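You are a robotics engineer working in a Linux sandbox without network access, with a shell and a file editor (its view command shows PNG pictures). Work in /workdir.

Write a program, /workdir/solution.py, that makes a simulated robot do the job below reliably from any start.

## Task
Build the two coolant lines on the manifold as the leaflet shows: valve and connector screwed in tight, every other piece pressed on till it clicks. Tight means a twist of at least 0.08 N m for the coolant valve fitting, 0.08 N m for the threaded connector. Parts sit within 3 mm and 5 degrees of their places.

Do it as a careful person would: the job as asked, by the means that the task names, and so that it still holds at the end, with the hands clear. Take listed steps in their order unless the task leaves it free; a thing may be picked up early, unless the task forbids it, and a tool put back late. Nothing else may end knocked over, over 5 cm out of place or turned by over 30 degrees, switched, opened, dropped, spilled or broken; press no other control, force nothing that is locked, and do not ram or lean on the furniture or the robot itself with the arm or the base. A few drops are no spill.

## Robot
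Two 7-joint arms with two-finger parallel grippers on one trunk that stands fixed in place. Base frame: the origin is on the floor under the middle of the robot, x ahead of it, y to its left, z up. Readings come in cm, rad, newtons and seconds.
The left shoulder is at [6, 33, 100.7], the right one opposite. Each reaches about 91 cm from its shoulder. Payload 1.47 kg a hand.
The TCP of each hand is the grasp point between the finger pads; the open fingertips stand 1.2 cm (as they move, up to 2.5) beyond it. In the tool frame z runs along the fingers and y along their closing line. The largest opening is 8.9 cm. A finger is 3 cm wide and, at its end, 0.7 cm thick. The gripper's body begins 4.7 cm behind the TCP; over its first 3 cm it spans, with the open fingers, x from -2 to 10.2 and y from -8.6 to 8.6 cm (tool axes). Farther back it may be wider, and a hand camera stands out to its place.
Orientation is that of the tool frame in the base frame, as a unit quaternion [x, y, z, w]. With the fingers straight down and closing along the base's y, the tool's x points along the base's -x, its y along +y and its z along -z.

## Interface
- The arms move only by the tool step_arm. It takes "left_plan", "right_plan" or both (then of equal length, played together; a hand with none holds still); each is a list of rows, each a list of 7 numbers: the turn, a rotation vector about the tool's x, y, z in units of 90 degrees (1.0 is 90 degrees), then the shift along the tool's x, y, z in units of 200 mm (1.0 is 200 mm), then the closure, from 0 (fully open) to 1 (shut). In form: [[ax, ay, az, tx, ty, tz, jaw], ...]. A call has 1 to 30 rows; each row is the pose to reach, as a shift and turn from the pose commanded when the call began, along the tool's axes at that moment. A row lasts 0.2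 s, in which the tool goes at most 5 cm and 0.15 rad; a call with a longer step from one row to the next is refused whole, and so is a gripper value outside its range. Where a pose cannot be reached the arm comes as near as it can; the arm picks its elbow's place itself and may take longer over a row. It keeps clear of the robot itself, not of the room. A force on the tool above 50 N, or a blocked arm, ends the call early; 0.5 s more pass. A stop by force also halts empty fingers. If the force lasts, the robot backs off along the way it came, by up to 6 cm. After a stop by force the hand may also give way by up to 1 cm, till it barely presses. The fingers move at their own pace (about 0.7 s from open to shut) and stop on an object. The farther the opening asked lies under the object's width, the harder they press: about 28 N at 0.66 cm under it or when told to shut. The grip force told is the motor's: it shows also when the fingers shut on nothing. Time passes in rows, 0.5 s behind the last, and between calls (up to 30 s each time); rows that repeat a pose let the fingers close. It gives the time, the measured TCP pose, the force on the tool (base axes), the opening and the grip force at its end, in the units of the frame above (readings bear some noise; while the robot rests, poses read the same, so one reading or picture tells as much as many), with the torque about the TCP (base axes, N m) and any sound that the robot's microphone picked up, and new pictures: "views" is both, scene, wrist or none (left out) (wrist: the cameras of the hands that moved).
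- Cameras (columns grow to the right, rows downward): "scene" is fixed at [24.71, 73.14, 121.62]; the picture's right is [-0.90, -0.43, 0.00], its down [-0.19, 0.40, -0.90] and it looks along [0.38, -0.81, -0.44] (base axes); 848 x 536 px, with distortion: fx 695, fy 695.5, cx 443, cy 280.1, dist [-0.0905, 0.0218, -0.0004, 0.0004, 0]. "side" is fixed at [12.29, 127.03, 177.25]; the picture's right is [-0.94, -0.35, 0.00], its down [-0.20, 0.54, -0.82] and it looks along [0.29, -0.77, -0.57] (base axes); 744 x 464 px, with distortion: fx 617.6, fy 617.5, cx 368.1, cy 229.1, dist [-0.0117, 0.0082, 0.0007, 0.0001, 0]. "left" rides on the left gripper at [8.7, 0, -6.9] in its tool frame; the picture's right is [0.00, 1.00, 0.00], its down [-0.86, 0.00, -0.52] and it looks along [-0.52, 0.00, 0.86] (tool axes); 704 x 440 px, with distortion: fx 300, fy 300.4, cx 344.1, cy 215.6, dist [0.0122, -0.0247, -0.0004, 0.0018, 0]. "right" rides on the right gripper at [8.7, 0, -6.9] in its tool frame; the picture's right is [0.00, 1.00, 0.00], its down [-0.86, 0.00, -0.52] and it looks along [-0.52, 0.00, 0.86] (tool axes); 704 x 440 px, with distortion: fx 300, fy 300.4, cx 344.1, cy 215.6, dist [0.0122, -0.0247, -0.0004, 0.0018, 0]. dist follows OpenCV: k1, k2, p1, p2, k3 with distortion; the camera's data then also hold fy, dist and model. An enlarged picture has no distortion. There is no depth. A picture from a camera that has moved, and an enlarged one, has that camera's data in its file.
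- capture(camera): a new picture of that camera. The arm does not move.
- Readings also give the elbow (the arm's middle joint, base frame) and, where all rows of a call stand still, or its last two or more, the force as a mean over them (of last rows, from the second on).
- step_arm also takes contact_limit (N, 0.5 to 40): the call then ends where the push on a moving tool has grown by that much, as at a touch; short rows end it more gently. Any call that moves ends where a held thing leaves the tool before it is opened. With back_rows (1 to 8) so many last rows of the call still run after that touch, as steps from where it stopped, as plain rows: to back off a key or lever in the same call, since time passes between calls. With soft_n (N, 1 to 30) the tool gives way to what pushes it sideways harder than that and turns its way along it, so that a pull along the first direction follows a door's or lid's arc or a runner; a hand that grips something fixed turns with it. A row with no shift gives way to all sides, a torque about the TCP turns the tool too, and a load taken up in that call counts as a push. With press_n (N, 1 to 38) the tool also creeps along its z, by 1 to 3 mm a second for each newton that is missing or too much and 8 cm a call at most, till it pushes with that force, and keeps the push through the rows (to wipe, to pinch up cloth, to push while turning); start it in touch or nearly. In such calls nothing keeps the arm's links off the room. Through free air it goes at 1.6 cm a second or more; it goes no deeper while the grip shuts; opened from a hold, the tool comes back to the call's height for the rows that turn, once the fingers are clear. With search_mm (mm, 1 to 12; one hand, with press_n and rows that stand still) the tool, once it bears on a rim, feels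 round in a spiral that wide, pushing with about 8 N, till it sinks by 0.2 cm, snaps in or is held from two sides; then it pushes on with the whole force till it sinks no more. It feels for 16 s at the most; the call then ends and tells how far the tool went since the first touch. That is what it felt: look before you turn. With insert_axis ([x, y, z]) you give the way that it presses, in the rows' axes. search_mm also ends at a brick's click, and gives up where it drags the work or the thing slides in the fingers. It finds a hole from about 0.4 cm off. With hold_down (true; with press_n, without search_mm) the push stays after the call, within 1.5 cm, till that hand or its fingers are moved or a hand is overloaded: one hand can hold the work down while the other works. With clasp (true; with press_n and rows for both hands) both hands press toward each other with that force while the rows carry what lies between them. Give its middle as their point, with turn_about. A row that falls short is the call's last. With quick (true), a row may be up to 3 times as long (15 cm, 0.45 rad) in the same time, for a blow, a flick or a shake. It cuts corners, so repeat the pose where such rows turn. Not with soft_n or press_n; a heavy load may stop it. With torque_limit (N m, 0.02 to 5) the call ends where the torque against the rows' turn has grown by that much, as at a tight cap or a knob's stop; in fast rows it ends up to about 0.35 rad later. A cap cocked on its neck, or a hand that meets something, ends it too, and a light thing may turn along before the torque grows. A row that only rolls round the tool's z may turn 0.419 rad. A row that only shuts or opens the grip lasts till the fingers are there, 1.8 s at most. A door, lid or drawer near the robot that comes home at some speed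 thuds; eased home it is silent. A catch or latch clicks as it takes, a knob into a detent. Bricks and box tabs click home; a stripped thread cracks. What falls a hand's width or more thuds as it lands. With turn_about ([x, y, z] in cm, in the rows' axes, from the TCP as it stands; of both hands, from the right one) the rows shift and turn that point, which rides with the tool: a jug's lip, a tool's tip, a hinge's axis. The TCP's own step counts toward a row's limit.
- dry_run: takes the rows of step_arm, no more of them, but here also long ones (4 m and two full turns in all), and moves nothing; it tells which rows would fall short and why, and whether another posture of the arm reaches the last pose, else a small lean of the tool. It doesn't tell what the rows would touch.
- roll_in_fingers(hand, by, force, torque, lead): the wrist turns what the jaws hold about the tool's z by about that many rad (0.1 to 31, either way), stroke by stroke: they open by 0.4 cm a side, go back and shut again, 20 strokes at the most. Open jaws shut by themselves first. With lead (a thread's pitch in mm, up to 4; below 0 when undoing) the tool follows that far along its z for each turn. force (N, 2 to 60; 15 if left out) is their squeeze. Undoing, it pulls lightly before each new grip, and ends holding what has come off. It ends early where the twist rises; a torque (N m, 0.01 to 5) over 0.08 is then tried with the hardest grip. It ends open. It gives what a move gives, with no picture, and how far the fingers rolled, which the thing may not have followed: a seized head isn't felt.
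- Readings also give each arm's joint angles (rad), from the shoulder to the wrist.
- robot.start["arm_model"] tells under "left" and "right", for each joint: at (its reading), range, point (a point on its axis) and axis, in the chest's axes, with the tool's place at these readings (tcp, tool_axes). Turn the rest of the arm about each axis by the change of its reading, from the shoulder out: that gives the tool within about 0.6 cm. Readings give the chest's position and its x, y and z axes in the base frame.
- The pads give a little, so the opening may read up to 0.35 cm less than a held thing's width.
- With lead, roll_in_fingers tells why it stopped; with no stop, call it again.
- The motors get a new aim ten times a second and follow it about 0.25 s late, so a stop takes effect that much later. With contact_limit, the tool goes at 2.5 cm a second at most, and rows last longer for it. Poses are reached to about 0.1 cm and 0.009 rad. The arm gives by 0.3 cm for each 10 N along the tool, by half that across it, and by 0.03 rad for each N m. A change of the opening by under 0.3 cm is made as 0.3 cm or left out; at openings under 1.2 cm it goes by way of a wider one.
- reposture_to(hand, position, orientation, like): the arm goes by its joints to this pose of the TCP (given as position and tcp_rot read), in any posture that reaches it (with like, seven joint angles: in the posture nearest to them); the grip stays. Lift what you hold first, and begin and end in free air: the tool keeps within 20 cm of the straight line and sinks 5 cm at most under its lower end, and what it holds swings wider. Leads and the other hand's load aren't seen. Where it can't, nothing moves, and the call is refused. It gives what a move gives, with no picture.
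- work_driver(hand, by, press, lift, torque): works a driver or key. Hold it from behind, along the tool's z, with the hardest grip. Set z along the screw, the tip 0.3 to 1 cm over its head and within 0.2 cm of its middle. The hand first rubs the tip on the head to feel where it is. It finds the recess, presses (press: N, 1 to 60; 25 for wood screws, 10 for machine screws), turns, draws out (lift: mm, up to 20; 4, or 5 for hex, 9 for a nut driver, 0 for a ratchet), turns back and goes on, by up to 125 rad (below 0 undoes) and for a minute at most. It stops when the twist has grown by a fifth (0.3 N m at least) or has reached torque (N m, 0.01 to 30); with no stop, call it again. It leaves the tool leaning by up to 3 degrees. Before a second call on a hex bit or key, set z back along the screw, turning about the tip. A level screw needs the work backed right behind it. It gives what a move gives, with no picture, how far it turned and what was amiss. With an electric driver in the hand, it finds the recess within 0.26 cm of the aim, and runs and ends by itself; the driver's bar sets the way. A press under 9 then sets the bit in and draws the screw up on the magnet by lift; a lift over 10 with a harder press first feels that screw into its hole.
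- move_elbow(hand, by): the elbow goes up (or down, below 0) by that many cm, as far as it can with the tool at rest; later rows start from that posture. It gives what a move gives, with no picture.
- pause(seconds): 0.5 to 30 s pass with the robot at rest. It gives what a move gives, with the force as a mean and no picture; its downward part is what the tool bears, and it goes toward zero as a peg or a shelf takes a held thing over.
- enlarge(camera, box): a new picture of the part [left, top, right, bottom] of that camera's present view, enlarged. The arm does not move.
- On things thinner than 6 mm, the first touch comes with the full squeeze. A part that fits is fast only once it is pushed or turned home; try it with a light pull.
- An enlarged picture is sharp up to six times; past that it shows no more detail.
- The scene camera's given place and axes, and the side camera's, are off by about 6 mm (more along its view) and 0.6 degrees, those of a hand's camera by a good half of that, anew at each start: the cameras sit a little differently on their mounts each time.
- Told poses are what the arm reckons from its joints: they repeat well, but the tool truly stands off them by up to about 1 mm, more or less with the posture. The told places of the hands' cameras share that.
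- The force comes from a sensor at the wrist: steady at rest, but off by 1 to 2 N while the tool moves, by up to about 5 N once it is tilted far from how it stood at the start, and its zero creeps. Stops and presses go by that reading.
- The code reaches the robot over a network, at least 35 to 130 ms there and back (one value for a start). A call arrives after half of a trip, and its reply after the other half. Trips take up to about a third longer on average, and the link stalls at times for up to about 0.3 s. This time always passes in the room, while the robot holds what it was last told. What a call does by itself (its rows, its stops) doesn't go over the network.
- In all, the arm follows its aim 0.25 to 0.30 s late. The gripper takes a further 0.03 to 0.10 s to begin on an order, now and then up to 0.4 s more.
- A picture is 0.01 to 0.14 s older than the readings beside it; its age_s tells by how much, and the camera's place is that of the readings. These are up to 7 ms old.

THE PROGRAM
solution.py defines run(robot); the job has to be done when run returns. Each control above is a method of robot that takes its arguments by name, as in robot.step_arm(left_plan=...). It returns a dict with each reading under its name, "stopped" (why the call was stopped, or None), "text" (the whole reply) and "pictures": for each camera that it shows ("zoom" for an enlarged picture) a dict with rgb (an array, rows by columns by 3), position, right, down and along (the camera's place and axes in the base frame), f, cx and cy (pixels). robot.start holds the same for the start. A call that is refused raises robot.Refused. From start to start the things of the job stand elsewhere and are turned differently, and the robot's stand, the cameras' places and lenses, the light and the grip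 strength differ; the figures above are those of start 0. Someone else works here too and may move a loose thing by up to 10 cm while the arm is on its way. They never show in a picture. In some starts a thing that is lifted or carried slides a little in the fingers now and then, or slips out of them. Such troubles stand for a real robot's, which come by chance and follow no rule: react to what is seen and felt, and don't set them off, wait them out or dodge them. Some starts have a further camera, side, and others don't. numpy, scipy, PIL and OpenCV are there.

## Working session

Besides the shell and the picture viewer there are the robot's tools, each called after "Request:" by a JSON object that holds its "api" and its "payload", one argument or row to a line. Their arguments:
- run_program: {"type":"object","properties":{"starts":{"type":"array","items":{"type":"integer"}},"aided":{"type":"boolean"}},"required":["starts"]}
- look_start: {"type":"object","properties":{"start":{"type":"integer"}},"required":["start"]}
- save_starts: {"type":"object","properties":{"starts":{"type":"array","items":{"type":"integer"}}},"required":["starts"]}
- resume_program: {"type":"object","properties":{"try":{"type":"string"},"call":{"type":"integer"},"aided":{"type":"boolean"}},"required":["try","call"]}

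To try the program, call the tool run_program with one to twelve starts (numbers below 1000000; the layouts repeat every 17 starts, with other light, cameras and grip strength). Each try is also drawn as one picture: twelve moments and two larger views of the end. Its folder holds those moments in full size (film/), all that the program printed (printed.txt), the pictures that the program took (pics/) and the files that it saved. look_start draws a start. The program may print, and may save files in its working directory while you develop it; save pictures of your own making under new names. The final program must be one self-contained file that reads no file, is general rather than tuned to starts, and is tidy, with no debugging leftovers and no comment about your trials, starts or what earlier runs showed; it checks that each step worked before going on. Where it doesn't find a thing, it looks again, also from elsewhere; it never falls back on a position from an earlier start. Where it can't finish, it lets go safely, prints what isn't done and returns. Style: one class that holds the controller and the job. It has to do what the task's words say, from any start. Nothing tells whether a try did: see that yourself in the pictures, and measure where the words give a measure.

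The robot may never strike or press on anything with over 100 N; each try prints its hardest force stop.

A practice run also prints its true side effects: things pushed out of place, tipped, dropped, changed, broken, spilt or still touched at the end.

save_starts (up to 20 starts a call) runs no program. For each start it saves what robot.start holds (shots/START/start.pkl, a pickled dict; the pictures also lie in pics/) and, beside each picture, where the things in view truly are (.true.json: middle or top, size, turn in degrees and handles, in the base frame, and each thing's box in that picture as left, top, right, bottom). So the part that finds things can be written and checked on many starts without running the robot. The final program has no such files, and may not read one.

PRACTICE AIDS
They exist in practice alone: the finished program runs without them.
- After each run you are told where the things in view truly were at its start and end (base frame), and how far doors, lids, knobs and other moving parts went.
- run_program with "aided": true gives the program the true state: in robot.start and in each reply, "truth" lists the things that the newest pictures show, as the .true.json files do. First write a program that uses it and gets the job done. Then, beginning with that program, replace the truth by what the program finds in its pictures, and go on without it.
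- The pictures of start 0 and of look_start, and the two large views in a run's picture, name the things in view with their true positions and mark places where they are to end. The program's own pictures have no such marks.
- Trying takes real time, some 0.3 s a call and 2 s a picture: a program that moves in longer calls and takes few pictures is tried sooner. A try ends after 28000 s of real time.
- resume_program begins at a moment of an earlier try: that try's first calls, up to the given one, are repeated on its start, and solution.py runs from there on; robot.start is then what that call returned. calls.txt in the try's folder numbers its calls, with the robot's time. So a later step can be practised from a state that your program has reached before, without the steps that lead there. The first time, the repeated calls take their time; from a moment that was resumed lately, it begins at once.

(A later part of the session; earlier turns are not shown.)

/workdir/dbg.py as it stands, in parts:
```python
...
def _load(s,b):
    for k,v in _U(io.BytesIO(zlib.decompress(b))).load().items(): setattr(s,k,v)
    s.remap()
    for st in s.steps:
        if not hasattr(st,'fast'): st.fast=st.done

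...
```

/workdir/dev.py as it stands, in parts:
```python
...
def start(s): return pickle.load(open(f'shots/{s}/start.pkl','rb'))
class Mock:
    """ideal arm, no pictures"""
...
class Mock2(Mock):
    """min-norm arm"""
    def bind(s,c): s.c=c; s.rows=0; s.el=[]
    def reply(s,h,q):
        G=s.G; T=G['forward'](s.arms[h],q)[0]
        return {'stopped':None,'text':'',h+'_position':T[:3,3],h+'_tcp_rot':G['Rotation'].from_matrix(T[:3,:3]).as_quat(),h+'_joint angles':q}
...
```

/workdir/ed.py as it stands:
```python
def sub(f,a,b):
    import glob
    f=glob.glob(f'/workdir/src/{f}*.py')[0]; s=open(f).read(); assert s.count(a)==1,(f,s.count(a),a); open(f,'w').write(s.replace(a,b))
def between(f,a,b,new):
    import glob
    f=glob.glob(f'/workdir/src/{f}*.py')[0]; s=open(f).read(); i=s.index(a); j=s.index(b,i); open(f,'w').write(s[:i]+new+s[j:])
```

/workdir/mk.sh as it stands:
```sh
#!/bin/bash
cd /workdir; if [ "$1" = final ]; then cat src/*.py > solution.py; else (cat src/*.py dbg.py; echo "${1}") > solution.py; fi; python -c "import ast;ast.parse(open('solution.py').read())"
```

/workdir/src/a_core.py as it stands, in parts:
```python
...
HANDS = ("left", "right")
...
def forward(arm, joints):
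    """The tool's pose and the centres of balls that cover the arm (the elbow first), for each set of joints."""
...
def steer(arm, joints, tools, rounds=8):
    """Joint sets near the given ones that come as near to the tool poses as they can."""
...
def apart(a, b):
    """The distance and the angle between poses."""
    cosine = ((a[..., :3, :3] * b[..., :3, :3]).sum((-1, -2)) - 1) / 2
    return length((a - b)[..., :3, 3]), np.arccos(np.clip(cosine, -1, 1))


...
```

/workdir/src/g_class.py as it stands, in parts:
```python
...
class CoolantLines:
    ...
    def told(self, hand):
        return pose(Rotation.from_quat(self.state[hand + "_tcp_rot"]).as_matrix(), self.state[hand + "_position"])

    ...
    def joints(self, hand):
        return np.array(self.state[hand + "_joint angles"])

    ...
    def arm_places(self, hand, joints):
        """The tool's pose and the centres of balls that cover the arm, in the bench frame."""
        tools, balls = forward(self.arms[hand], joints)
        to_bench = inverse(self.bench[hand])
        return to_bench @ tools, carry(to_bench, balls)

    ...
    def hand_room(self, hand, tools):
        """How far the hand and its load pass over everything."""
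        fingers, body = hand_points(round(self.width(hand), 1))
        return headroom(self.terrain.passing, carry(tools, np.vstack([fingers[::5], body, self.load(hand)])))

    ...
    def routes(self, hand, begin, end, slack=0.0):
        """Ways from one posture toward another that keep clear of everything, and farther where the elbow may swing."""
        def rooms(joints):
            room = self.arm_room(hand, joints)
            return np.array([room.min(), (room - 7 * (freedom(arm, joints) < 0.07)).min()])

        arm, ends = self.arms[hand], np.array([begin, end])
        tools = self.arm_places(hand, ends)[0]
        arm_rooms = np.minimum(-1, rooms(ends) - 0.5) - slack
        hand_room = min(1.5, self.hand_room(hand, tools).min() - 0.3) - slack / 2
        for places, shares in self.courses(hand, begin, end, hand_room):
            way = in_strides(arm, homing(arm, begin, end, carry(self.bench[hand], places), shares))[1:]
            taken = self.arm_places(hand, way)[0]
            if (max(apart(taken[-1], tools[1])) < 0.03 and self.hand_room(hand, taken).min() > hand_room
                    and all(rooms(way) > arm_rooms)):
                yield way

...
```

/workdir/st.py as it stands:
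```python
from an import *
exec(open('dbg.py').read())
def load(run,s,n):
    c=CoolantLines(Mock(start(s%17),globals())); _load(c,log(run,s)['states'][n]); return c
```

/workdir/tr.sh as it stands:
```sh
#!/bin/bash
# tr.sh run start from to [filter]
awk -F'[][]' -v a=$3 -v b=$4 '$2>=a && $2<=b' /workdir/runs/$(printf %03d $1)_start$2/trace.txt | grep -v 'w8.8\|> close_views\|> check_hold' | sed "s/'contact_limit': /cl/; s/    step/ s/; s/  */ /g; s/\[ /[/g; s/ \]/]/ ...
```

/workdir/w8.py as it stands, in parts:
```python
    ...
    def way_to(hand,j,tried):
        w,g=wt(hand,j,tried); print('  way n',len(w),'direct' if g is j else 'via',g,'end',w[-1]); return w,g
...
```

```bash
cd /workdir && cat > w9.py <<'E'
from st import *
from st import _load
import sys
np.set_printoptions(precision=2,suppress=True,linewidth=200)
run,s,k=60,27,428
L=log(run,s)
c=CoolantLines(Mock(start(s%17),globals())); _load(c,L['states'][k]); h=c.active
c.robot=M=Mock2(start(s%17),globals()); M.bind(c); c.grip=lambda *a:None
for hh in HANDS: c.state.update(M.reply(hh,c.joints(hh))); c.aim[hh]=c.told(hh)
w,g=c.way_to(h,c.resting[h],[])
q=c.joints(h); arm=c.arms[h]; print(arm.straight)
for j in w[:24]:
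    T=forward(arm,j)[0]; q=steer(arm,q[None],T[None],4)[0]
    print(j,q,c.arm_places(h,j)[0][:3,3],round(float(apart(forward(arm,q)[0],T)[0]),2))
E
export OMP_NUM_THREADS=1 OPENBLAS_NUM_THREADS=1; python w9.py
```

```text
0.3998561893055126
[ 0.46  1.07 -0.    0.89  0.16  1.1  -0.91] [ 0.46  1.07 -0.    0.89  0.16  1.1  -0.91] [ 2.64 -7.24  8.87] 0.0
[ 0.47  1.09 -0.02  0.84  0.18  1.14 -0.81] [ 0.47  1.09 -0.02  0.84  0.18  1.14 -0.81] [ 2.64 -7.24  8.87] 0.0
[ 0.48  1.12 -0.04  0.78  0.19  1.19 -0.7 ] [ 0.48  1.12 -0.04  0.78  0.19  1.19 -0.7 ] [ 2.65 -7.24  8.87] 0.0
[ 0.48  1.16 -0.05  0.7   0.2   1.24 -0.59] [ 0.48  1.16 -0.05  0.7   0.2   1.24 -0.59] [ 2.65 -7.24  8.87] 0.0
[ 0.48  1.19 -0.05  0.66  0.21  1.27 -0.48] [ 0.48  1.19 -0.07  0.66  0.22  1.27 -0.48] [ 2.57 -7.21  8.87] 0.0
[ 0.47  1.19 -0.04  0.65  0.2   1.28 -0.37] [ 0.48  1.19 -0.08  0.65  0.23  1.28 -0.38] [ 2.53 -7.19  8.87] 0.0
[ 0.47  1.19 -0.03  0.65  0.18  1.28 -0.25] [ 0.49  1.19 -0.09  0.65  0.25  1.28 -0.27] [ 2.52 -7.18  8.86] 0.0
[ 0.46  1.19 -0.01  0.65  0.17  1.28 -0.14] [ 0.49  1.19 -0.1   0.65  0.26  1.29 -0.17] [ 2.51 -7.18  8.86] 0.0
[ 0.45  1.19  0.    0.65  0.16  1.28 -0.03] [ 0.5   1.19 -0.12  0.65  0.27  1.29 -0.06] [ 2.5  -7.17  8.86] 0.0
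[0.45 1.19 0.02 0.65 0.14 1.28 0.09] [ 0.5   1.19 -0.13  0.65  0.28  1.29  0.05] [ 2.48 -7.17  8.86] 0.01
[0.44 1.19 0.03 0.65 0.13 1.28 0.2 ] [ 0.5   1.19 -0.14  0.65  0.29  1.29  0.15] [ 2.47 -7.16  8.86] 0.01
[0.44 1.19 0.05 0.65 0.11 1.28 0.32] [ 0.51  1.19 -0.15  0.65  0.3   1.29  0.26] [ 2.43 -7.12  8.86] 0.01
[0.43 1.19 0.07 0.65 0.09 1.3  0.43] [ 0.51  1.19 -0.16  0.65  0.31  1.31  0.36] [ 2.14 -6.73  8.85] 0.01
[0.41 1.18 0.09 0.65 0.06 1.37 0.5 ] [ 0.5   1.18 -0.17  0.65  0.31  1.38  0.43] [ 1.11 -5.22  8.83] 0.01
[0.39 1.18 0.11 0.65 0.04 1.46 0.56] [ 0.48  1.18 -0.18  0.65  0.3   1.48  0.48] [-0.26 -3.14  8.83] 0.01
[0.37 1.17 0.11 0.65 0.03 1.55 0.62] [ 0.47  1.17 -0.19  0.65  0.3   1.56  0.54] [-1.61 -1.07  8.84] 0.01
[0.35 1.17 0.11 0.65 0.03 1.62 0.68] [ 0.45  1.17 -0.2   0.65  0.3   1.64  0.6 ] [-2.82  0.82  8.84] 0.01
[0.33 1.17 0.11 0.65 0.03 1.69 0.76] [ 0.44  1.17 -0.21  0.65  0.3   1.7   0.67] [-3.9   2.53  8.85] 0.01
[0.31 1.17 0.1  0.65 0.03 1.74 0.83] [ 0.42  1.18 -0.22  0.65  0.3   1.76  0.74] [-4.86  4.06  8.85] 0.01
[0.3  1.18 0.1  0.65 0.04 1.79 0.91] [ 0.41  1.18 -0.23  0.65  0.31  1.81  0.82] [-5.71  5.47  8.85] 0.01
[0.28 1.17 0.08 0.66 0.06 1.83 0.99] [ 0.39  1.19 -0.24  0.65  0.32  1.86  0.9 ] [-6.51  6.81  8.86] 0.0
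[0.27 1.15 0.07 0.71 0.07 1.85 1.07] [ 0.39  1.16 -0.26  0.7   0.33  1.87  0.97] [-7.3   8.13  8.87] 0.0
[0.25 1.09 0.05 0.83 0.09 1.81 1.15] [ 0.39  1.1  -0.28  0.82  0.34  1.84  1.04] [-8.21  9.5   8.87] 0.0
[0.24 1.   0.04 0.98 0.1  1.74 1.2 ] [ 0.41  1.02 -0.31  0.97  0.34  1.77  1.08] [-8.81 10.52  8.89] 0.0
```

```bash
cd /workdir && python - <<'E'
from ed import *
sub('g','''        """Ways from one posture toward another that keep clear of everything, and farther where the elbow may swing."""
''','''        """Ways from one posture toward another that keep clear of everything, and farther where the elbow may swing.

        Without slack, none of them stretches the arm out.
        """
''')
sub('g','''        hand_room = min(1.5, self.hand_room(hand, tools).min() - 0.3) - slack / 2
''','''        hand_room = min(1.5, self.hand_room(hand, tools).min() - 0.3) - slack / 2
        least_bend = min(arm.straight + 0.26, begin[3] - 0.01) - slack
''')
sub('g','''                    and all(rooms(way) > arm_rooms)):
''','''                    and way[:, 3].min() > least_bend and all(rooms(way) > arm_rooms)):
''')
E
export OMP_NUM_THREADS=1 OPENBLAS_NUM_THREADS=1; time python w7.py '[(60,27),(60,31),(60,42),(60,26),(59,10),(59,3),(59,18),(59,22),(60,35),(60,17)]' 60
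```

```text
60 27 n118 via8 loose0 cpu118 []
60 31 n118 via9 loose0 cpu121 []
60 42 n118 via0 loose0 cpu44 []
60 26 n120 via7 loose0 cpu79 []
59 10 n120 via11 loose0 cpu203 []
59 3 n118 via1 loose0 cpu79 []
59 18 n118 via3 loose0 cpu140 []
59 22 n118 via0 loose0 cpu71 []
Still running in the background as job /tmp/bash_jobs.1000/1c3401cb2b4a (pid 14998).
```

```bash
cd /workdir && sleep 60; cat /tmp/bash_jobs.1000/1c3401cb2b4a/stdout | tail -3; awk 'length>120' src/*.py; ./mk.sh 'TRIES=6' && python -c "import ast;ast.parse(open('solution.py').read())" && rm -rf src_063 && cp -r src src_063
```

```text
59 3 n118 via1 loose0 cpu79 []
59 18 n118 via3 loose0 cpu140 []
59 22 n118 via0 loose0 cpu71 []
```

Request:
{"api": "run_program", "payload": {
  "starts": [69,71,61,66,60,62,63,64,72,73,74,75]
}}

```text
start 69: the program ran to its end; ended at 2468 s after 1301 calls; force stops 0; side effects: cl long on the floor; picture: runs/063_start69/film.png
truly, at the start (base frame, cm): coolant valve fitting middle [56.3, 18.9, 72.9], turned -36.0 degrees; threaded connector middle [57.2, -4.4, 73.0], turned 69.0 degrees; short hose piece middle [73.4, 11.2, 73.0], turned 24.0 degrees; two-way branch middle [80.6, 18.2, 72.9], turned 7.0 degrees; round nozzle middle [61.5, 3.9, 72.8], turned 82.0 degrees; round nozzle middle [57.5, -20.4, 72.8], turned 177.0 degrees; long hose piece middle [66.8, -5.8, 73.0], turned -60.0 degrees; flat nozzle middle [61.0, 10.2, 72.8], turned 169.0 degrees; spares box middle [67.0, -32.8, 74.2], turned 4.0 degrees; hose board middle [68.5, -18.3, 73.0], turned -105.0 degrees; spares box middle [68.0, -41.8, 74.2], turned -3.0 degrees; spares box middle [80.0, -33.3, 74.2], turned -2.0 degrees; hose board middle [66.6, 27.1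, 73.0], turned -96.0 degrees; spares box middle [80.5, -42.0, 74.2], turned 3.0 degrees; knurled chuck nut middle [63.2, 41.7, 74.3], turned -90.0 degrees; depth stop middle [69.8, 41.7, 74.5], turned -90.0 degrees
truly, at the end (base frame, cm): coolant valve fitting middle [66.5, 8.8, 77.4], turned -93.0 degrees; threaded connector middle [67.0, 1.6, 76.5], turned 75.0 degrees; short hose piece middle [67.0, 1.6, 79.6], turned 164.0 degrees; two-way branch middle [67.0, 1.6, 83.1], turned 90.0 degrees; round nozzle middle [67.0, 3.6, 85.9], turned 147.0 degrees; round nozzle middle [67.0, -0.4, 86.0], turned 101.0 degrees; long hose piece middle [18.3, -39.2, 1.0], turned -66.0 degrees; flat nozzle middle [76.2, -7.7, 72.8], turned -90.0 degrees; knurled chuck nut middle [63.2, 41.7, 74.3], turned -90.0 degrees; spares box middle [67.0, -32.8, 74.2], turned 4.0 degrees; depth stop middle [69.8, 41.7, 74.5], turned -90.0 degrees; chuck parts board middle [69.0, 41.7, 73.2], turned -90.0 degrees; spares box middle [68.0, -41.8, 74.2], turned -3.0 degrees; hose board middle [68.5, -18.3, 73.0], turned -105.0 degrees; hose board middle [66.6, 27.1, 73.0], turned -96.0 degrees; long steel blank middle [75.6, 41.7, 77.2], turned -90.0 degrees
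[163] Setback: the branch is not where it was.
[694] Setback: the arm did not get through: stopped in row 11 (left hand): the held thing left the tool; the commanded pose is now the measured one.
[1046] Setback: the arm did not get through: stopped in row 9 (left hand): the held thing left the tool; the commanded pose is now the measured one.
[1101] Setback: the long hose is not to be found.
[1150] Setback: the long hose is not to be found.
[1204] Setback: the long hose is not to be found.
[1248] Setback: the long hose is not to be found.
[1297] Setback: the long hose is not to be found.
[1301] Not done: long hose, flat nozzle
calls 1301 clock 2468 cpu 377

start 71: the program ran to its end; ended at 2114 s after 1085 calls; force stops 0; side effects: none; picture: runs/063_start71/film.png
truly, at the start (base frame, cm): coolant valve fitting middle [73.9, 11.1, 72.9], turned -41.0 degrees; threaded connector middle [69.7, -14.0, 73.0], turned 147.0 degrees; short hose piece middle [53.5, 13.8, 73.0], turned 158.0 degrees; two-way branch middle [54.1, -20.4, 72.9], turned 113.0 degrees; round nozzle middle [74.5, -10.4, 72.8], turned -81.0 degrees; round nozzle middle [71.8, -22.2, 72.8], turned 173.0 degrees; long hose piece middle [63.1, -35.0, 74.0], turned 167.0 degrees; flat nozzle middle [68.7, -8.8, 72.8], turned 119.0 degrees; knurled chuck nut middle [58.2, 26.7, 74.3], turned -90.0 degrees; hose board middle [64.2, 12.3, 73.0], turned -100.0 degrees; depth stop middle [64.8, 26.7, 74.5], turned -90.0 degrees; chuck parts board middle [64.0, 26.7, 73.2], turned -90.0 degrees; long steel blank middle [70.6, 26.7, 77.2], turned -90.0 degrees; hose board middle [61.3, -33.7, 73.0], turned -102.0 degrees
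truly, at the end (base frame, cm): coolant valve fitting middle [61.5, -6.2, 77.4], turned -90.0 degrees; threaded connector middle [62.0, -13.4, 76.5], turned 91.0 degrees; short hose piece middle [62.0, -13.4, 79.6], turned 45.0 degrees; two-way branch middle [62.0, -13.4, 83.1], turned 90.0 degrees; round nozzle middle [62.0, -15.4, 86.0], turned 157.0 degrees; round nozzle middle [62.0, -11.4, 86.0], turned 152.0 degrees; long hose piece middle [62.0, -6.2, 83.1], turned 134.0 degrees; flat nozzle middle [62.0, -6.2, 87.8], turned 90.0 degrees; spares box middle [62.0, -47.8, 74.2], turned 4.0 degrees; knurled chuck nut middle [58.2, 26.7, 74.3], turned -90.0 degrees; hose board middle [61.3, -33.7, 73.0], turned -102.0 degrees; spares box middle [63.0, -56.8, 74.2], turned -3.0 degrees; depth stop middle [64.8, 26.7, 74.5], turned -90.0 degrees; chuck parts board middle [64.0, 26.7, 73.2], turned -90.0 degrees; long steel blank middle [70.6, 26.7, 77.2], turned -90.0 degrees; collet board middle [64.0, 58.7, 72.9], turned -90.0 degrees
[616] Setback: the branch is not where it was.
[1085] Both coolant lines are built.
calls 1085 clock 2114 cpu 173

start 61: the program ran to its end; ended at 2619 s after 1289 calls; force stops 0; side effects: none; picture: runs/063_start61/film.png
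truly, at the start (base frame, cm): coolant valve fitting middle [69.5, -1.0, 73.9], turned 99.0 degrees; threaded connector middle [73.9, -15.6, 73.0], turned -20.0 degrees; short hose piece middle [70.2, -5.8, 73.0], turned -179.0 degrees; two-way branch middle [82.6, 21.5, 73.1], turned -77.0 degrees; round nozzle middle [57.8, 9.5, 72.8], turned -179.0 degrees; round nozzle middle [78.3, -18.9, 72.8], turned -81.0 degrees; long hose piece middle [67.4, -26.8, 73.0], turned -121.0 degrees; flat nozzle middle [79.5, -12.5, 72.8], turned -120.0 degrees; knurled chuck nut middle [63.2, 41.7, 74.3], turned -90.0 degrees; hose board middle [74.2, 26.3, 73.0], turned -86.0 degrees; depth stop middle [69.8, 41.7, 74.5], turned -90.0 degrees; chuck parts board middle [69.0, 41.7, 73.2], turned -90.0 degrees; hose board middle [65.0, -16.5, 73.0], turned -87.0 degrees; long steel blank middle [75.6, 41.7, 77.2], turned -90.0 degrees
truly, at the end (base frame, cm): coolant valve fitting middle [66.5, 8.8, 77.4], turned -90.0 degrees; threaded connector middle [67.0, 1.6, 76.5], turned 79.0 degrees; short hose piece middle [67.0, 1.6, 79.6], turned -151.0 degrees; two-way branch middle [67.0, 1.6, 83.1], turned 91.0 degrees; round nozzle middle [67.0, -0.4, 86.0], turned -170.0 degrees; round nozzle middle [67.0, 3.6, 85.9], turned -175.0 degrees; long hose piece middle [67.0, 8.8, 83.1], turned -20.0 degrees; flat nozzle middle [67.0, 8.8, 87.8], turned -89.0 degrees; knurled chuck nut middle [63.2, 41.7, 74.3], turned -90.0 degrees; spares box middle [67.0, -32.9, 74.2], turned 3.0 degrees; depth stop middle [69.8, 41.7, 74.5], turned -90.0 degrees; hose board middle [65.0, -16.5, 73.0], turned -87.0 degrees; chuck parts board middle [69.0, 41.7, 73.2], turned -90.0 degrees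; spares box middle [68.0, -41.8, 74.2], turned -3.0 degrees; long steel blank middle [75.6, 41.7, 77.2], turned -90.0 degrees
[1097] Setback: the arm did not get through: stopped in row 3 (right hand): the held thing left the tool; the commanded pose is now the measured one.
[1289] Both coolant lines are built.
calls 1289 clock 2619 cpu 369

start 66: the program ran to its end; ended at 2026 s after 1046 calls; force stops 0; side effects: none; picture: runs/063_start66/film.png
truly, at the start (base frame, cm): coolant valve fitting middle [73.4, 8.6, 72.9], turned 13.0 degrees; threaded connector middle [57.6, 6.1, 73.0], turned -122.0 degrees; short hose piece middle [60.2, 15.2, 73.0], turned 141.0 degrees; two-way branch middle [71.5, -3.6, 72.9], turned 104.0 degrees; round nozzle middle [76.7, 12.8, 72.8], turned -167.0 degrees; round nozzle middle [75.0, -26.6, 72.8], turned 41.0 degrees; long hose piece middle [64.6, -4.8, 73.0], turned -135.0 degrees; flat nozzle middle [61.3, 6.0, 72.8], turned 95.0 degrees; hose board middle [67.0, -17.3, 73.0], turned -90.0 degrees; spares box middle [67.0, -32.8, 74.2], turned 4.0 degrees; knurled chuck nut middle [63.2, 41.7, 74.3], turned -90.0 degrees; hose board middle [67.0, 27.7, 73.0], turned -90.0 degrees
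truly, at the end (base frame, cm): coolant valve fitting middle [66.5, 8.8, 77.4], turned -90.0 degrees; threaded connector middle [67.0, 1.6, 76.5], turned 121.0 degrees; short hose piece middle [67.0, 1.6, 79.6], turned 173.0 degrees; two-way branch middle [67.0, 1.6, 83.1], turned 91.0 degrees; round nozzle middle [67.0, 3.6, 85.9], turned -168.0 degrees; round nozzle middle [67.0, -0.4, 86.0], turned -161.0 degrees; long hose piece middle [67.0, 8.8, 83.1], turned 58.0 degrees; flat nozzle middle [67.0, 8.8, 87.8], turned 90.0 degrees; knurled chuck nut middle [63.2, 41.7, 74.3], turned -90.0 degrees; spares box middle [67.0, -32.8, 74.2], turned 4.0 degrees; depth stop middle [69.8, 41.7, 74.5], turned -90.0 degrees; chuck parts board middle [69.0, 41.7, 73.2], turned -90.0 degrees; hose board middle [67.0, -17.3, 73.0], turned -90.0 degrees; spares box middle [68.0, -41.8, 74.2], turned -3.0 degrees; hose board middle [67.0, 27.7, 73.0], turned -90.0 degrees; long steel blank middle [75.6, 41.7, 77.2], turned -90.0 degrees
[1046] Both coolant lines are built.
calls 1046 clock 2026 cpu 159

start 60: the program ran to its end; ended at 1875 s after 873 calls; force stops 0; side effects: none; picture: runs/063_start60/film.png
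truly, at the start (base frame, cm): coolant valve fitting middle [45.8, -30.6, 72.9], turned -44.0 degrees; threaded connector middle [46.2, -52.9, 73.2], turned -80.0 degrees; short hose piece middle [73.7, -32.3, 73.0], turned -173.0 degrees; two-way branch middle [45.1, -43.8, 72.9], turned -111.0 degrees; round nozzle middle [47.0, -25.7, 72.8], turned 135.0 degrees; round nozzle middle [44.1, -63.7, 72.8], turned -73.0 degrees; long hose piece middle [47.7, -57.8, 73.0], turned 103.0 degrees; flat nozzle middle [60.8, -34.3, 72.8], turned -16.0 degrees; hose board middle [35.8, -53.1, 73.0], turned -139.0 degrees; spares box middle [24.2, -63.5, 74.2], turned -41.0 degrees; spares box middle [33.1, -73.0, 74.2], turned -47.0 degrees; coolant line leaflet middle [70.9, -53.1, 86.7], turned -135.0 degrees; spares box middle [18.6, -70.6, 74.2], turned -48.0 degrees; spares box middle [27.3, -79.5, 74.2], turned -42.0 degrees; spares box middle [38.7, -85.0, 74.2], turned -133.0 degrees
truly, at the end (base frame, cm): coolant valve fitting middle [53.3, -33.7, 77.4], turned -135.0 degrees; threaded connector middle [48.5, -39.2, 76.5], turned 31.0 degrees; short hose piece middle [48.5, -39.2, 79.6], turned 123.0 degrees; two-way branch middle [48.5, -39.2, 83.1], turned 44.0 degrees; round nozzle middle [47.1, -40.5, 86.0], turned 125.0 degrees; round nozzle middle [49.9, -37.8, 86.0], turned 116.0 degrees; long hose piece middle [53.6, -34.1, 83.1], turned 84.0 degrees; flat nozzle middle [53.6, -34.1, 87.8], turned 45.0 degrees; hose board middle [35.8, -53.1, 73.0], turned -139.0 degrees; coolant line leaflet middle [70.9, -53.1, 86.7], turned -135.0 degrees; spares box middle [24.2, -63.5, 74.2], turned -41.0 degrees
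[873] Both coolant lines are built.
calls 873 clock 1875 cpu 541

start 62: the program ran to its end; ended at 1891 s after 977 calls; force stops 0; side effects: none; picture: runs/063_start62/film.png
truly, at the start (base frame, cm): coolant valve fitting middle [63.0, 24.9, 73.5], turned 92.0 degrees; threaded connector middle [75.6, -2.8, 73.0], turned -38.0 degrees; short hose piece middle [55.7, -4.1, 73.0], turned 123.0 degrees; two-way branch middle [71.6, -2.4, 72.9], turned -66.0 degrees; round nozzle middle [71.6, 2.2, 72.8], turned -59.0 degrees; round nozzle middle [76.8, -28.5, 72.8], turned -26.0 degrees; long hose piece middle [56.5, -24.0, 74.0], turned -118.0 degrees; flat nozzle middle [67.5, -21.3, 73.8], turned -52.0 degrees; hose board middle [62.2, -22.3, 73.0], turned -92.0 degrees; knurled chuck nut middle [58.2, 36.7, 74.3], turned -90.0 degrees; spares box middle [62.0, -37.8, 74.2], turned 4.0 degrees; depth stop middle [64.8, 36.7, 74.5], turned -90.0 degrees; chuck parts board middle [64.0, 36.7, 73.2], turned -90.0 degrees; hose board middle [69.5, 19.4, 73.0], turned -70.0 degrees; long steel blank middle [70.6, 36.7, 77.2], turned -90.0 degrees
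truly, at the end (base frame, cm): coolant valve fitting middle [61.5, 3.8, 77.4], turned -89.0 degrees; threaded connector middle [62.0, -3.4, 76.5], turned 76.0 degrees; short hose piece middle [62.0, -3.4, 79.6], turned -141.0 degrees; two-way branch middle [62.0, -3.4, 83.1], turned 90.0 degrees; round nozzle middle [62.0, -5.4, 86.0], turned 168.0 degrees; round nozzle middle [62.0, -1.4, 86.0], turned 177.0 degrees; long hose piece middle [62.0, 3.8, 83.1], turned -167.0 degrees; flat nozzle middle [62.0, 3.8, 87.8], turned 90.0 degrees; knurled chuck nut middle [58.2, 36.7, 74.3], turned -90.0 degrees; spares box middle [62.0, -37.8, 74.2], turned 4.0 degrees; depth stop middle [64.8, 36.7, 74.5], turned -90.0 degrees; hose board middle [62.2, -22.3, 73.0], turned -92.0 degrees; chuck parts board middle [64.0, 36.7, 73.2], turned -90.0 degrees; long steel blank middle [70.6, 36.7, 77.2], turned -90.0 degrees; spares box middle [63.0, -46.8, 74.2], turned -3.0 degrees
[977] Both coolant lines are built.
calls 977 clock 1891 cpu 191

start 63: the program ran to its end; ended at 2212 s after 1215 calls; force stops 0; side effects: none; picture: runs/063_start63/film.png
truly, at the start (base frame, cm): coolant valve fitting middle [68.2, -10.2, 72.9], turned -158.0 degrees; threaded connector middle [63.5, -19.4, 73.0], turned -73.0 degrees; short hose piece middle [53.4, 19.9, 73.4], turned 150.0 degrees; two-way branch middle [53.4, -13.2, 72.9], turned -1.0 degrees; round nozzle middle [62.9, 4.0, 72.8], turned -132.0 degrees; round nozzle middle [64.4, -24.0, 72.8], turned -31.0 degrees; long hose piece middle [72.6, -30.3, 73.0], turned 147.0 degrees; flat nozzle middle [77.1, -37.2, 72.8], turned -146.0 degrees; hose board middle [61.3, -32.0, 73.0],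 turned -86.0 degrees; spares box middle [62.0, -47.8, 74.2], turned 4.0 degrees; spares box middle [63.0, -56.8, 74.2], turned -3.0 degrees; spares box middle [75.0, -48.3, 74.2], turned -2.0 degrees; knurled chuck nut middle [58.2, 26.7, 74.3], turned -90.0 degrees; hose board middle [62.5, 13.1, 73.0], turned -87.0 degrees; spares box middle [75.5, -57.0, 74.2], turned 3.0 degrees; depth stop middle [64.8, 26.7, 74.5], turned -90.0 degrees
truly, at the end (base frame, cm): coolant valve fitting middle [61.5, -6.2, 77.4], turned -90.0 degrees; threaded connector middle [62.0, -13.4, 76.5], turned 96.0 degrees; short hose piece middle [62.0, -13.4, 79.6], turned 165.0 degrees; two-way branch middle [62.0, -13.4, 83.1], turned 90.0 degrees; round nozzle middle [62.0, -15.4, 86.0], turned 158.0 degrees; round nozzle middle [62.0, -11.4, 86.0], turned 123.0 degrees; long hose piece middle [62.0, -6.2, 83.1], turned 25.0 degrees; flat nozzle middle [62.0, -6.2, 87.8], turned 90.0 degrees; knurled chuck nut middle [58.2, 26.7, 74.3], turned -90.0 degrees; spares box middle [62.0, -47.8, 74.2], turned 4.0 degrees; hose board middle [61.3, -32.0, 73.0], turned -86.0 degrees; spares box middle [63.0, -56.8, 74.2], turned -3.0 degrees; depth stop middle [64.8, 26.7, 74.5], turned -90.0 degrees; chuck parts board middle [64.0, 26.7, 73.2], turned -90.0 degrees; long steel blank middle [70.6, 26.7, 77.2], turned -90.0 degrees; collet board middle [64.0, 58.7, 72.9], turned -90.0 degrees
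[950] Setback: the arm did not get through: stopped in row 10 (right hand): the held thing left the tool; the commanded pose is now the measured one.
[1215] Both coolant lines are built.
calls 1215 clock 2212 cpu 195

start 64: the program ran to its end; ended at 2418 s after 1299 calls; force stops 0; side effects: none; picture: runs/063_start64/film.png
truly, at the start (base frame, cm): coolant valve fitting middle [74.1, 16.3, 73.3], turned -68.0 degrees; threaded connector middle [73.9, -24.9, 73.0], turned 0.0 degrees; short hose piece middle [65.1, 10.6, 73.4], turned -155.0 degrees; two-way branch middle [61.7, 19.0, 73.9], turned 108.0 degrees; round nozzle middle [59.8, 4.2, 72.8], turned 155.0 degrees; round nozzle middle [63.5, -17.0, 72.8], turned -121.0 degrees; long hose piece middle [53.4, -37.3, 73.0], turned 87.0 degrees; flat nozzle middle [71.0, -18.8, 72.8], turned 137.0 degrees; knurled chuck nut middle [58.2, 31.7, 74.3], turned -90.0 degrees; hose board middle [65.2, 19.0, 73.0], turned -93.0 degrees; depth stop middle [64.8, 31.7, 74.5], turned -90.0 degrees; long steel blank middle [70.6, 31.7, 77.2], turned -90.0 degrees; chuck parts board middle [64.0, 31.7, 73.2], turned -90.0 degrees; hose board middle [63.0, -28.5, 73.0], turned -95.0 degrees; spares box middle [62.0, -42.8, 74.2], turned 4.0 degrees; spares box middle [63.0, -51.8, 74.2], turned -3.0 degrees
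truly, at the end (base frame, cm): coolant valve fitting middle [61.5, -1.3, 77.4], turned -77.0 degrees; threaded connector middle [62.0, -8.4, 76.5], turned -129.0 degrees; short hose piece middle [62.0, -8.4, 79.6], turned -130.0 degrees; two-way branch middle [62.0, -8.4, 83.1], turned -88.0 degrees; round nozzle middle [62.0, -10.4, 86.0], turned -77.0 degrees; round nozzle middle [62.0, -6.4, 86.0], turned -89.0 degrees; long hose piece middle [62.0, -1.2, 83.1], turned -162.0 degrees; flat nozzle middle [62.0, -1.2, 87.8], turned 90.0 degrees; knurled chuck nut middle [58.2, 31.7, 74.3], turned -90.0 degrees; spares box middle [62.0, -42.8, 74.2], turned 4.0 degrees; depth stop middle [64.8, 31.7, 74.5], turned -90.0 degrees; hose board middle [63.0, -28.5, 73.0], turned -95.0 degrees; spares box middle [63.0, -51.8, 74.2], turned -3.0 degrees; chuck parts board middle [64.0, 31.7, 73.2], turned -90.0 degrees; long steel blank middle [70.6, 31.7, 77.2], turned -90.0 degrees
[199] Setback: the arm did not get through: stopped in row 9 (left hand): the held thing left the tool; the commanded pose is now the measured one.
[831] Setback: the round nozzle does not stand in its place.
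[1299] Both coolant lines are built.
calls 1299 clock 2418 cpu 211

start 72: the program ran to its end; ended at 1910 s after 902 calls; force stops 0; side effects: none; picture: runs/063_start72/film.png
truly, at the start (base frame, cm): coolant valve fitting middle [46.7, -33.5, 73.2], turned -39.0 degrees; threaded connector middle [33.3, -60.8, 74.0], turned 44.0 degrees; short hose piece middle [50.4, -24.8, 73.0], turned 81.0 degrees; two-way branch middle [62.1, -39.1, 72.9], turned -52.0 degrees; round nozzle middle [58.3, -31.5, 72.8], turned -134.0 degrees; round nozzle middle [41.2, -42.8, 72.8], turned -51.0 degrees; long hose piece middle [35.8, -51.5, 74.0], turned 50.0 degrees; flat nozzle middle [46.8, -51.5, 72.8], turned -150.0 degrees; hose board middle [38.4, -57.6, 73.0], turned -139.0 degrees; coolant line leaflet middle [61.2, -58.6, 86.7], turned -136.0 degrees; spares box middle [24.2, -63.5, 74.2], turned -41.0 degrees; spares box middle [33.1, -73.0, 74.2], turned -47.0 degrees; spares box middle [18.6, -70.6, 74.2], turned -48.0 degrees; spares box middle [27.3, -79.5, 74.2], turned -42.0 degrees; spares box middle [38.7, -85.0, 74.2], turned -133.0 degrees; knurled chuck nut middle [74.2, -8.1, 74.3], turned -135.0 degrees
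truly, at the end (base frame, cm): coolant valve fitting middle [53.3, -33.7, 77.4], turned -135.0 degrees; threaded connector middle [48.5, -39.2, 76.5], turned 30.0 degrees; short hose piece middle [48.5, -39.2, 79.6], turned 122.0 degrees; two-way branch middle [48.5, -39.2, 83.1], turned 45.0 degrees; round nozzle middle [49.9, -37.7, 86.0], turned -61.0 degrees; round nozzle middle [47.1, -40.5, 86.0], turned 127.0 degrees; long hose piece middle [53.6, -34.1, 83.1], turned 60.0 degrees; flat nozzle middle [53.6, -34.1, 87.8], turned 45.0 degrees; coolant line leaflet middle [61.2, -58.6, 86.7], turned -136.0 degrees; hose board middle [38.4, -57.6, 73.0], turned -139.0 degrees; spares box middle [24.2, -63.5, 74.2], turned -41.0 degrees; hose board middle [65.3, -27.3, 73.0], turned -136.0 degrees
[902] Both coolant lines are built.
calls 902 clock 1909 cpu 355

start 73: the program ran to its end; ended at 2057 s after 1070 calls; force stops 0; side effects: none; picture: runs/063_start73/film.png
truly, at the start (base frame, cm): coolant valve fitting middle [67.5, 4.1, 73.1], turned 25.0 degrees; threaded connector middle [71.7, -35.9, 73.0], turned 123.0 degrees; short hose piece middle [57.0, 9.9, 73.0], turned -97.0 degrees; two-way branch middle [79.1, 11.8, 72.9], turned 73.0 degrees; round nozzle middle [56.8, 4.6, 72.8], turned 99.0 degrees; round nozzle middle [68.6, -17.5, 72.8], turned 159.0 degrees; long hose piece middle [66.6, -15.5, 73.0], turned -38.0 degrees; flat nozzle middle [75.2, -14.8, 72.8], turned 111.0 degrees; knurled chuck nut middle [63.2, 31.7, 74.3], turned -90.0 degrees; hose board middle [67.0, 17.7, 73.0], turned -90.0 degrees; depth stop middle [69.8, 31.7, 74.5], turned -90.0 degrees; hose board middle [67.0, -27.3, 73.0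], turned -90.0 degrees; chuck parts board middle [69.0, 31.7, 73.2], turned -90.0 degrees; long steel blank middle [75.6, 31.7, 77.2], turned -90.0 degrees; spares box middle [67.0, -42.8, 74.2], turned 4.0 degrees
truly, at the end (base frame, cm): coolant valve fitting middle [66.5, -1.3, 77.4], turned -81.0 degrees; threaded connector middle [67.0, -8.4, 76.5], turned 136.0 degrees; short hose piece middle [67.0, -8.4, 79.6], turned -177.0 degrees; two-way branch middle [67.0, -8.4, 83.1], turned 90.0 degrees; round nozzle middle [67.0, -10.4, 86.0], turned -164.0 degrees; round nozzle middle [67.0, -6.4, 86.0], turned 45.0 degrees; long hose piece middle [67.0, -1.2, 83.1], turned 15.0 degrees; flat nozzle middle [67.0, -1.2, 87.8], turned 90.0 degrees; knurled chuck nut middle [63.2, 31.7, 74.3], turned -90.0 degrees; spares box middle [67.0, -42.8, 74.2], turned 4.0 degrees; hose board middle [67.0, -27.3, 73.0], turned -90.0 degrees; depth stop middle [69.8, 31.7, 74.5], turned -90.0 degrees; chuck parts board middle [69.0, 31.7, 73.2], turned -90.0 degrees; spares box middle [68.0, -51.8, 74.2], turned -3.0 degrees; long steel blank middle [75.6, 31.7, 77.2], turned -90.0 degrees
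[1070] Both coolant lines are built.
calls 1070 clock 2057 cpu 187

start 74: the program ran to its end; ended at 2547 s after 1141 calls; force stops 0; side effects: none; picture: runs/063_start74/film.png
truly, at the start (base frame, cm): coolant valve fitting middle [53.2, -23.7, 72.9], turned -142.0 degrees; threaded connector middle [42.0, -65.1, 73.0], turned -131.0 degrees; short hose piece middle [55.4, -42.8, 73.0], turned 41.0 degrees; two-way branch middle [57.5, -37.6, 73.1], turned 132.0 degrees; round nozzle middle [62.1, -26.5, 72.8], turned 33.0 degrees; round nozzle middle [37.2, -45.2, 73.8], turned 67.0 degrees; long hose piece middle [24.5, -51.0, 73.0], turned 32.0 degrees; flat nozzle middle [43.2, -36.9, 72.9], turned 127.0 degrees; hose board middle [39.5, -49.2, 73.0], turned -138.0 degrees; spares box middle [24.2, -63.5, 74.2], turned -41.0 degrees; knurled chuck nut middle [74.2, -8.1, 74.3], turned -135.0 degrees; hose board middle [69.0, -20.6, 73.0], turned -136.0 degrees; spares box middle [33.1, -73.0, 74.2], turned -47.0 degrees; coolant line leaflet middle [67.9, -51.1, 86.7], turned -138.0 degrees; spares box middle [18.6, -70.6, 74.2], turned -48.0 degrees; depth stop middle [78.8, -12.8, 74.5], turned -135.0 degrees
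truly, at the end (base frame, cm): coolant valve fitting middle [53.3, -33.7, 77.4], turned -135.0 degrees; threaded connector middle [48.5, -39.2, 76.5], turned 30.0 degrees; short hose piece middle [48.5, -39.2, 79.6], turned 124.0 degrees; two-way branch middle [48.5, -39.2, 83.1], turned 45.0 degrees; round nozzle middle [49.9, -37.7, 86.0], turned -143.0 degrees; round nozzle middle [47.1, -40.5, 86.0], turned 108.0 degrees; long hose piece middle [53.6, -34.1, 83.1], turned 88.0 degrees; flat nozzle middle [53.6, -34.1, 87.8], turned 45.0 degrees; hose board middle [39.5, -49.2, 73.0], turned -138.0 degrees; coolant line leaflet middle [67.9, -51.1, 86.7], turned -138.0 degrees; spares box middle [24.2, -63.5, 74.2], turned -41.0 degrees
[430] Setback: the fingers did not close on the connector.
[472] Setback: the fingers cannot get at the connector.
[528] Setback: the fingers cannot get at the connector.
[1141] Both coolant lines are built.
calls 1141 clock 2547 cpu 638

start 75: the program ran to its end; ended at 2010 s after 1041 calls; force stops 0; side effects: none; picture: runs/063_start75/film.png
truly, at the start (base frame, cm): coolant valve fitting middle [60.4, -43.7, 72.9], turned 101.0 degrees; threaded connector middle [64.4, -31.5, 73.0], turned 99.0 degrees; short hose piece middle [72.8, -13.3, 73.0], turned 37.0 degrees; two-way branch middle [60.0, -29.3, 72.9], turned -100.0 degrees; round nozzle middle [73.0, -30.8, 72.8], turned 15.0 degrees; round nozzle middle [46.6, -54.8, 73.8], turned 39.0 degrees; long hose piece middle [50.3, -50.2, 73.5], turned 120.0 degrees; flat nozzle middle [52.2, -20.7, 72.8], turned -139.0 degrees; hose board middle [44.8, -57.1, 73.0], turned -131.0 degrees; coolant line leaflet middle [70.5, -54.6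, 86.7], turned -135.0 degrees; spares box middle [24.2, -63.5, 74.2], turned -41.0 degrees; spares box middle [33.0, -73.0, 74.2], turned -47.0 degrees
truly, at the end (base frame, cm): coolant valve fitting middle [53.2, -33.7, 77.4], turned -135.0 degrees; threaded connector middle [48.5, -39.2, 76.5], turned 30.0 degrees; short hose piece middle [48.5, -39.2, 79.6], turned 13.0 degrees; two-way branch middle [48.5, -39.2, 83.1], turned 45.0 degrees; round nozzle middle [49.9, -37.7, 86.0], turned 95.0 degrees; round nozzle middle [47.1, -40.6, 86.0], turned 96.0 degrees; long hose piece middle [53.6, -34.1, 83.1], turned 14.0 degrees; flat nozzle middle [53.6, -34.1, 87.9], turned 45.0 degrees; hose board middle [44.8, -57.1, 73.0], turned -131.0 degrees; coolant line leaflet middle [70.5, -54.6, 86.7], turned -135.0 degrees; spares box middle [24.2, -63.5, 74.2], turned -41.0 degrees
[587] Setback: the branch is not where it was.
[811] Setback: the arm did not get through: stopped in row 11 (right hand): the held thing left the tool; the commanded pose is now the measured one.
[1041] Both coolant lines are built.
calls 1041 clock 2010 cpu 319
```

```bash
cd /workdir; cat /tmp/bash_jobs.1000/1c3401cb2b4a/stdout | tail -2; cat ov.sh sh.sh; for s in 64 73; do echo == $s; grep -n "examine\|turn_valve_on\|> tighten\|> screw_in\|turn_in_port\|carry_out\|!!\|press_on" runs/063_start$s/trace.txt | grep -v "> examine" | cut -c1-150 | cut -d: -f2- ; done
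```

```text
60 35 n12 via6 loose1 cpu388 []
60 17 n120 via5 loose0 cpu151 []
#!/bin/bash
# overview: ov.sh RUN START FROM TO
/workdir/sh.sh $1 $2 $3 $4 '> (take|lay_down|set_on|press_on|nudge|recover|move_aside|uncover|turn_|screw|tighten)|!!|< examine|heard|< survey|search_mm' 400 | sed "s/'//g; s/ aim-p.*//; s/heard: snap heard: snap/SNAP/; s/score: //; s/, askew.*//" | cut -c1-${5:-130}
#!/bin/bash
# sh.sh RUN START FROM TO regex width : compact trace
/workdir/tr.sh $1 $2 $3 $4 "${5:-.}" 500 | sed 's/stopped in row [0-9]* ([a-z]* hand): //; s/np.float64//g; s/array//g; s/ cpu[0-9.]*//; s/ g2[78]\.[0-9]//; s/ g0\.[0-9]//; s/the force on the tool changed by as much as was asked/TOUCH/' | cut -c1-${6:-200}
== 64
[199] !! Setback: the arm did not get through: stopped in row 9 (left hand): the held thing left the tool; the commanded pose is now the measured o
[418] > carry_out valve
[461] < examine valve {'high': 0.605, 'twist': -1.255, 'askew': 1.255} cpu0.9
[461] > turn_in_port valve
[479] < examine valve {'high': 0.531, 'twist': 0.232, 'askew': 0.232} cpu1.3
[479] > screw_in valve
[492] > tighten valve
[521] < examine valve {'high': 0.124, 'twist': 0.375, 'askew': 0.375} cpu1.1
[521] > turn_valve_on valve
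[539] < examine valve {'high': 0.119, 'twist': 0.229, 'askew': 0.229} cpu1.0
[539] > turn_valve_on valve
[557] < examine valve {'high': 0.122, 'twist': 0.23, 'askew': 0.23} cpu1.0
[557] > carry_out connector
[592] < examine connector {'high': 0.481, 'twist': 0.0, 'askew': 0.005} cpu0.9
[592] > screw_in connector
[605] > tighten connector
[633] < examine connector {'high': 0.06, 'twist': 0.0, 'askew': 0.003} cpu1.6
[633] > carry_out short hose
[672] < examine short hose {'high': 0.224, 'twist': 0.0, 'askew': 0.003} cpu0.9
[672] > press_on short hose
[697] < examine short hose {'high': 0.079, 'twist': 0.0, 'askew': 0.002} cpu0.9
[697] > carry_out branch
[747] < examine branch {'high': 0.214, 'twist': 0.011, 'askew': 0.011} cpu1.4
[747] > press_on branch
[772] < examine branch {'high': 0.109, 'twist': -0.005, 'askew': 0.007} cpu1.1
[772] > carry_out round nozzle
[831] !! Setback: the round nozzle does not stand in its place.
[883] > carry_out round nozzle
[943] < examine round nozzle {'high': 0.092, 'twist': -0.0, 'askew': 0.107} cpu0.9
[943] > press_on round nozzle
[966] < examine round nozzle {'high': 0.082, 'twist': -0.0, 'askew': 0.019} cpu0.6
[966] > carry_out round nozzle
[1065] < examine round nozzle {'high': 0.018, 'twist': 0.0, 'askew': 0.059} cpu1.2
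[1065] > press_on round nozzle
[1089] < examine round nozzle {'high': 0.047, 'twist': -0.0, 'askew': 0.013} cpu1.2
[1089] > carry_out long hose
[1132] < examine long hose {'high': 0.21, 'twist': 0.0, 'askew': 0.002} cpu1.1
[1132] > press_on long hose
[1156] < examine long hose {'high': 0.102, 'twist': 0.0, 'askew': 0.001} cpu0.9
[1156] > carry_out flat nozzle
[1218] < examine flat nozzle {'high': 0.027, 'twist': -0.086, 'askew': 0.087} cpu1.3
[1218] > press_on flat nozzle
[1242] < examine flat nozzle {'high': 0.029, 'twist': -0.012, 'askew': 0.015} cpu1.4
[1242] > carry_out branch
[1272] > carry_out round nozzle
[1280] < examine round nozzle {'high': 0.074, 'twist': -0.0, 'askew': 0.028} cpu0.8
[1280] > carry_out round nozzle
[1288] < examine round nozzle {'high': 0.06, 'twist': -0.0, 'askew': 0.012} cpu0.8
[1288] > carry_out flat nozzle
[1296] < examine flat nozzle {'high': 0.034, 'twist': -0.025, 'askew': 0.026} cpu1.3
[1299] !! Both coolant lines are built.
== 73
[376] > carry_out valve
[415] < examine valve {'high': 0.552, 'twist': -1.698, 'askew': 1.698} cpu0.9
[415] > turn_in_port valve
[433] < examine valve {'high': 0.516, 'twist': 0.379, 'askew': 0.38} cpu1.2
[433] > turn_in_port valve
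[451] < examine valve {'high': 0.521, 'twist': 0.246, 'askew': 0.246} cpu1.1
[451] > screw_in valve
[464] > tighten valve
[491] < examine valve {'high': 0.079, 'twist': 0.281, 'askew': 0.281} cpu1.4
[491] > turn_valve_on valve
[508] < examine valve {'high': 0.092, 'twist': 0.169, 'askew': 0.169} cpu1.2
[508] > turn_valve_on valve
[525] < examine valve {'high': 0.104, 'twist': 0.165, 'askew': 0.165} cpu1.1
[525] > carry_out connector
[564] < examine connector {'high': 0.474, 'twist': 0.0, 'askew': 0.007} cpu0.9
[564] > screw_in connector
[577] > tighten connector
[605] < examine connector {'high': 0.049, 'twist': -0.0, 'askew': 0.008} cpu1.7
[605] > carry_out short hose
[648] < examine short hose {'high': 0.177, 'twist': 0.0, 'askew': 0.005} cpu0.8
[648] > press_on short hose
[673] < examine short hose {'high': 0.06, 'twist': 0.0, 'askew': 0.002} cpu1.1
[673] > carry_out branch
[727] < examine branch {'high': 0.189, 'twist': -0.001, 'askew': 0.002} cpu1.4
[727] > press_on branch
[751] < examine branch {'high': 0.042, 'twist': -0.003, 'askew': 0.008} cpu0.9
[751] > carry_out round nozzle
[801] < examine round nozzle {'high': 0.01, 'twist': 0.0, 'askew': 0.021} cpu0.8
[801] > carry_out round nozzle
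[856] < examine round nozzle {'high': -0.006, 'twist': 0.0, 'askew': 0.042} cpu0.5
[856] > carry_out long hose
[907] < examine long hose {'high': 0.151, 'twist': -0.0, 'askew': 0.004} cpu0.5
[907] > press_on long hose
[930] < examine long hose {'high': 0.06, 'twist': -0.0, 'askew': 0.002} cpu0.6
[930] > carry_out flat nozzle
[1001] < examine flat nozzle {'high': -0.015, 'twist': -0.089, 'askew': 0.089} cpu1.3
[1001] > press_on flat nozzle
[1017] < examine flat nozzle {'high': 0.002, 'twist': 0.003, 'askew': 0.014} cpu1.2
[1017] > carry_out branch
[1023] > carry_out round nozzle
[1032] < examine round nozzle {'high': 0.005, 'twist': 0.0, 'askew': 0.026} cpu1.0
[1032] > carry_out round nozzle
[1039] < examine round nozzle {'high': -0.004, 'twist': 0.0, 'askew': 0.049} cpu0.9
[1039] > press_on round nozzle
[1061] < examine round nozzle {'high': -0.013, 'twist': 0.0, 'askew': 0.007} cpu1.0
[1061] > carry_out flat nozzle
[1067] < examine flat nozzle {'high': -0.004, 'twist': -0.003, 'askew': 0.021} cpu1.2
[1070] !! Both coolant lines are built.
```

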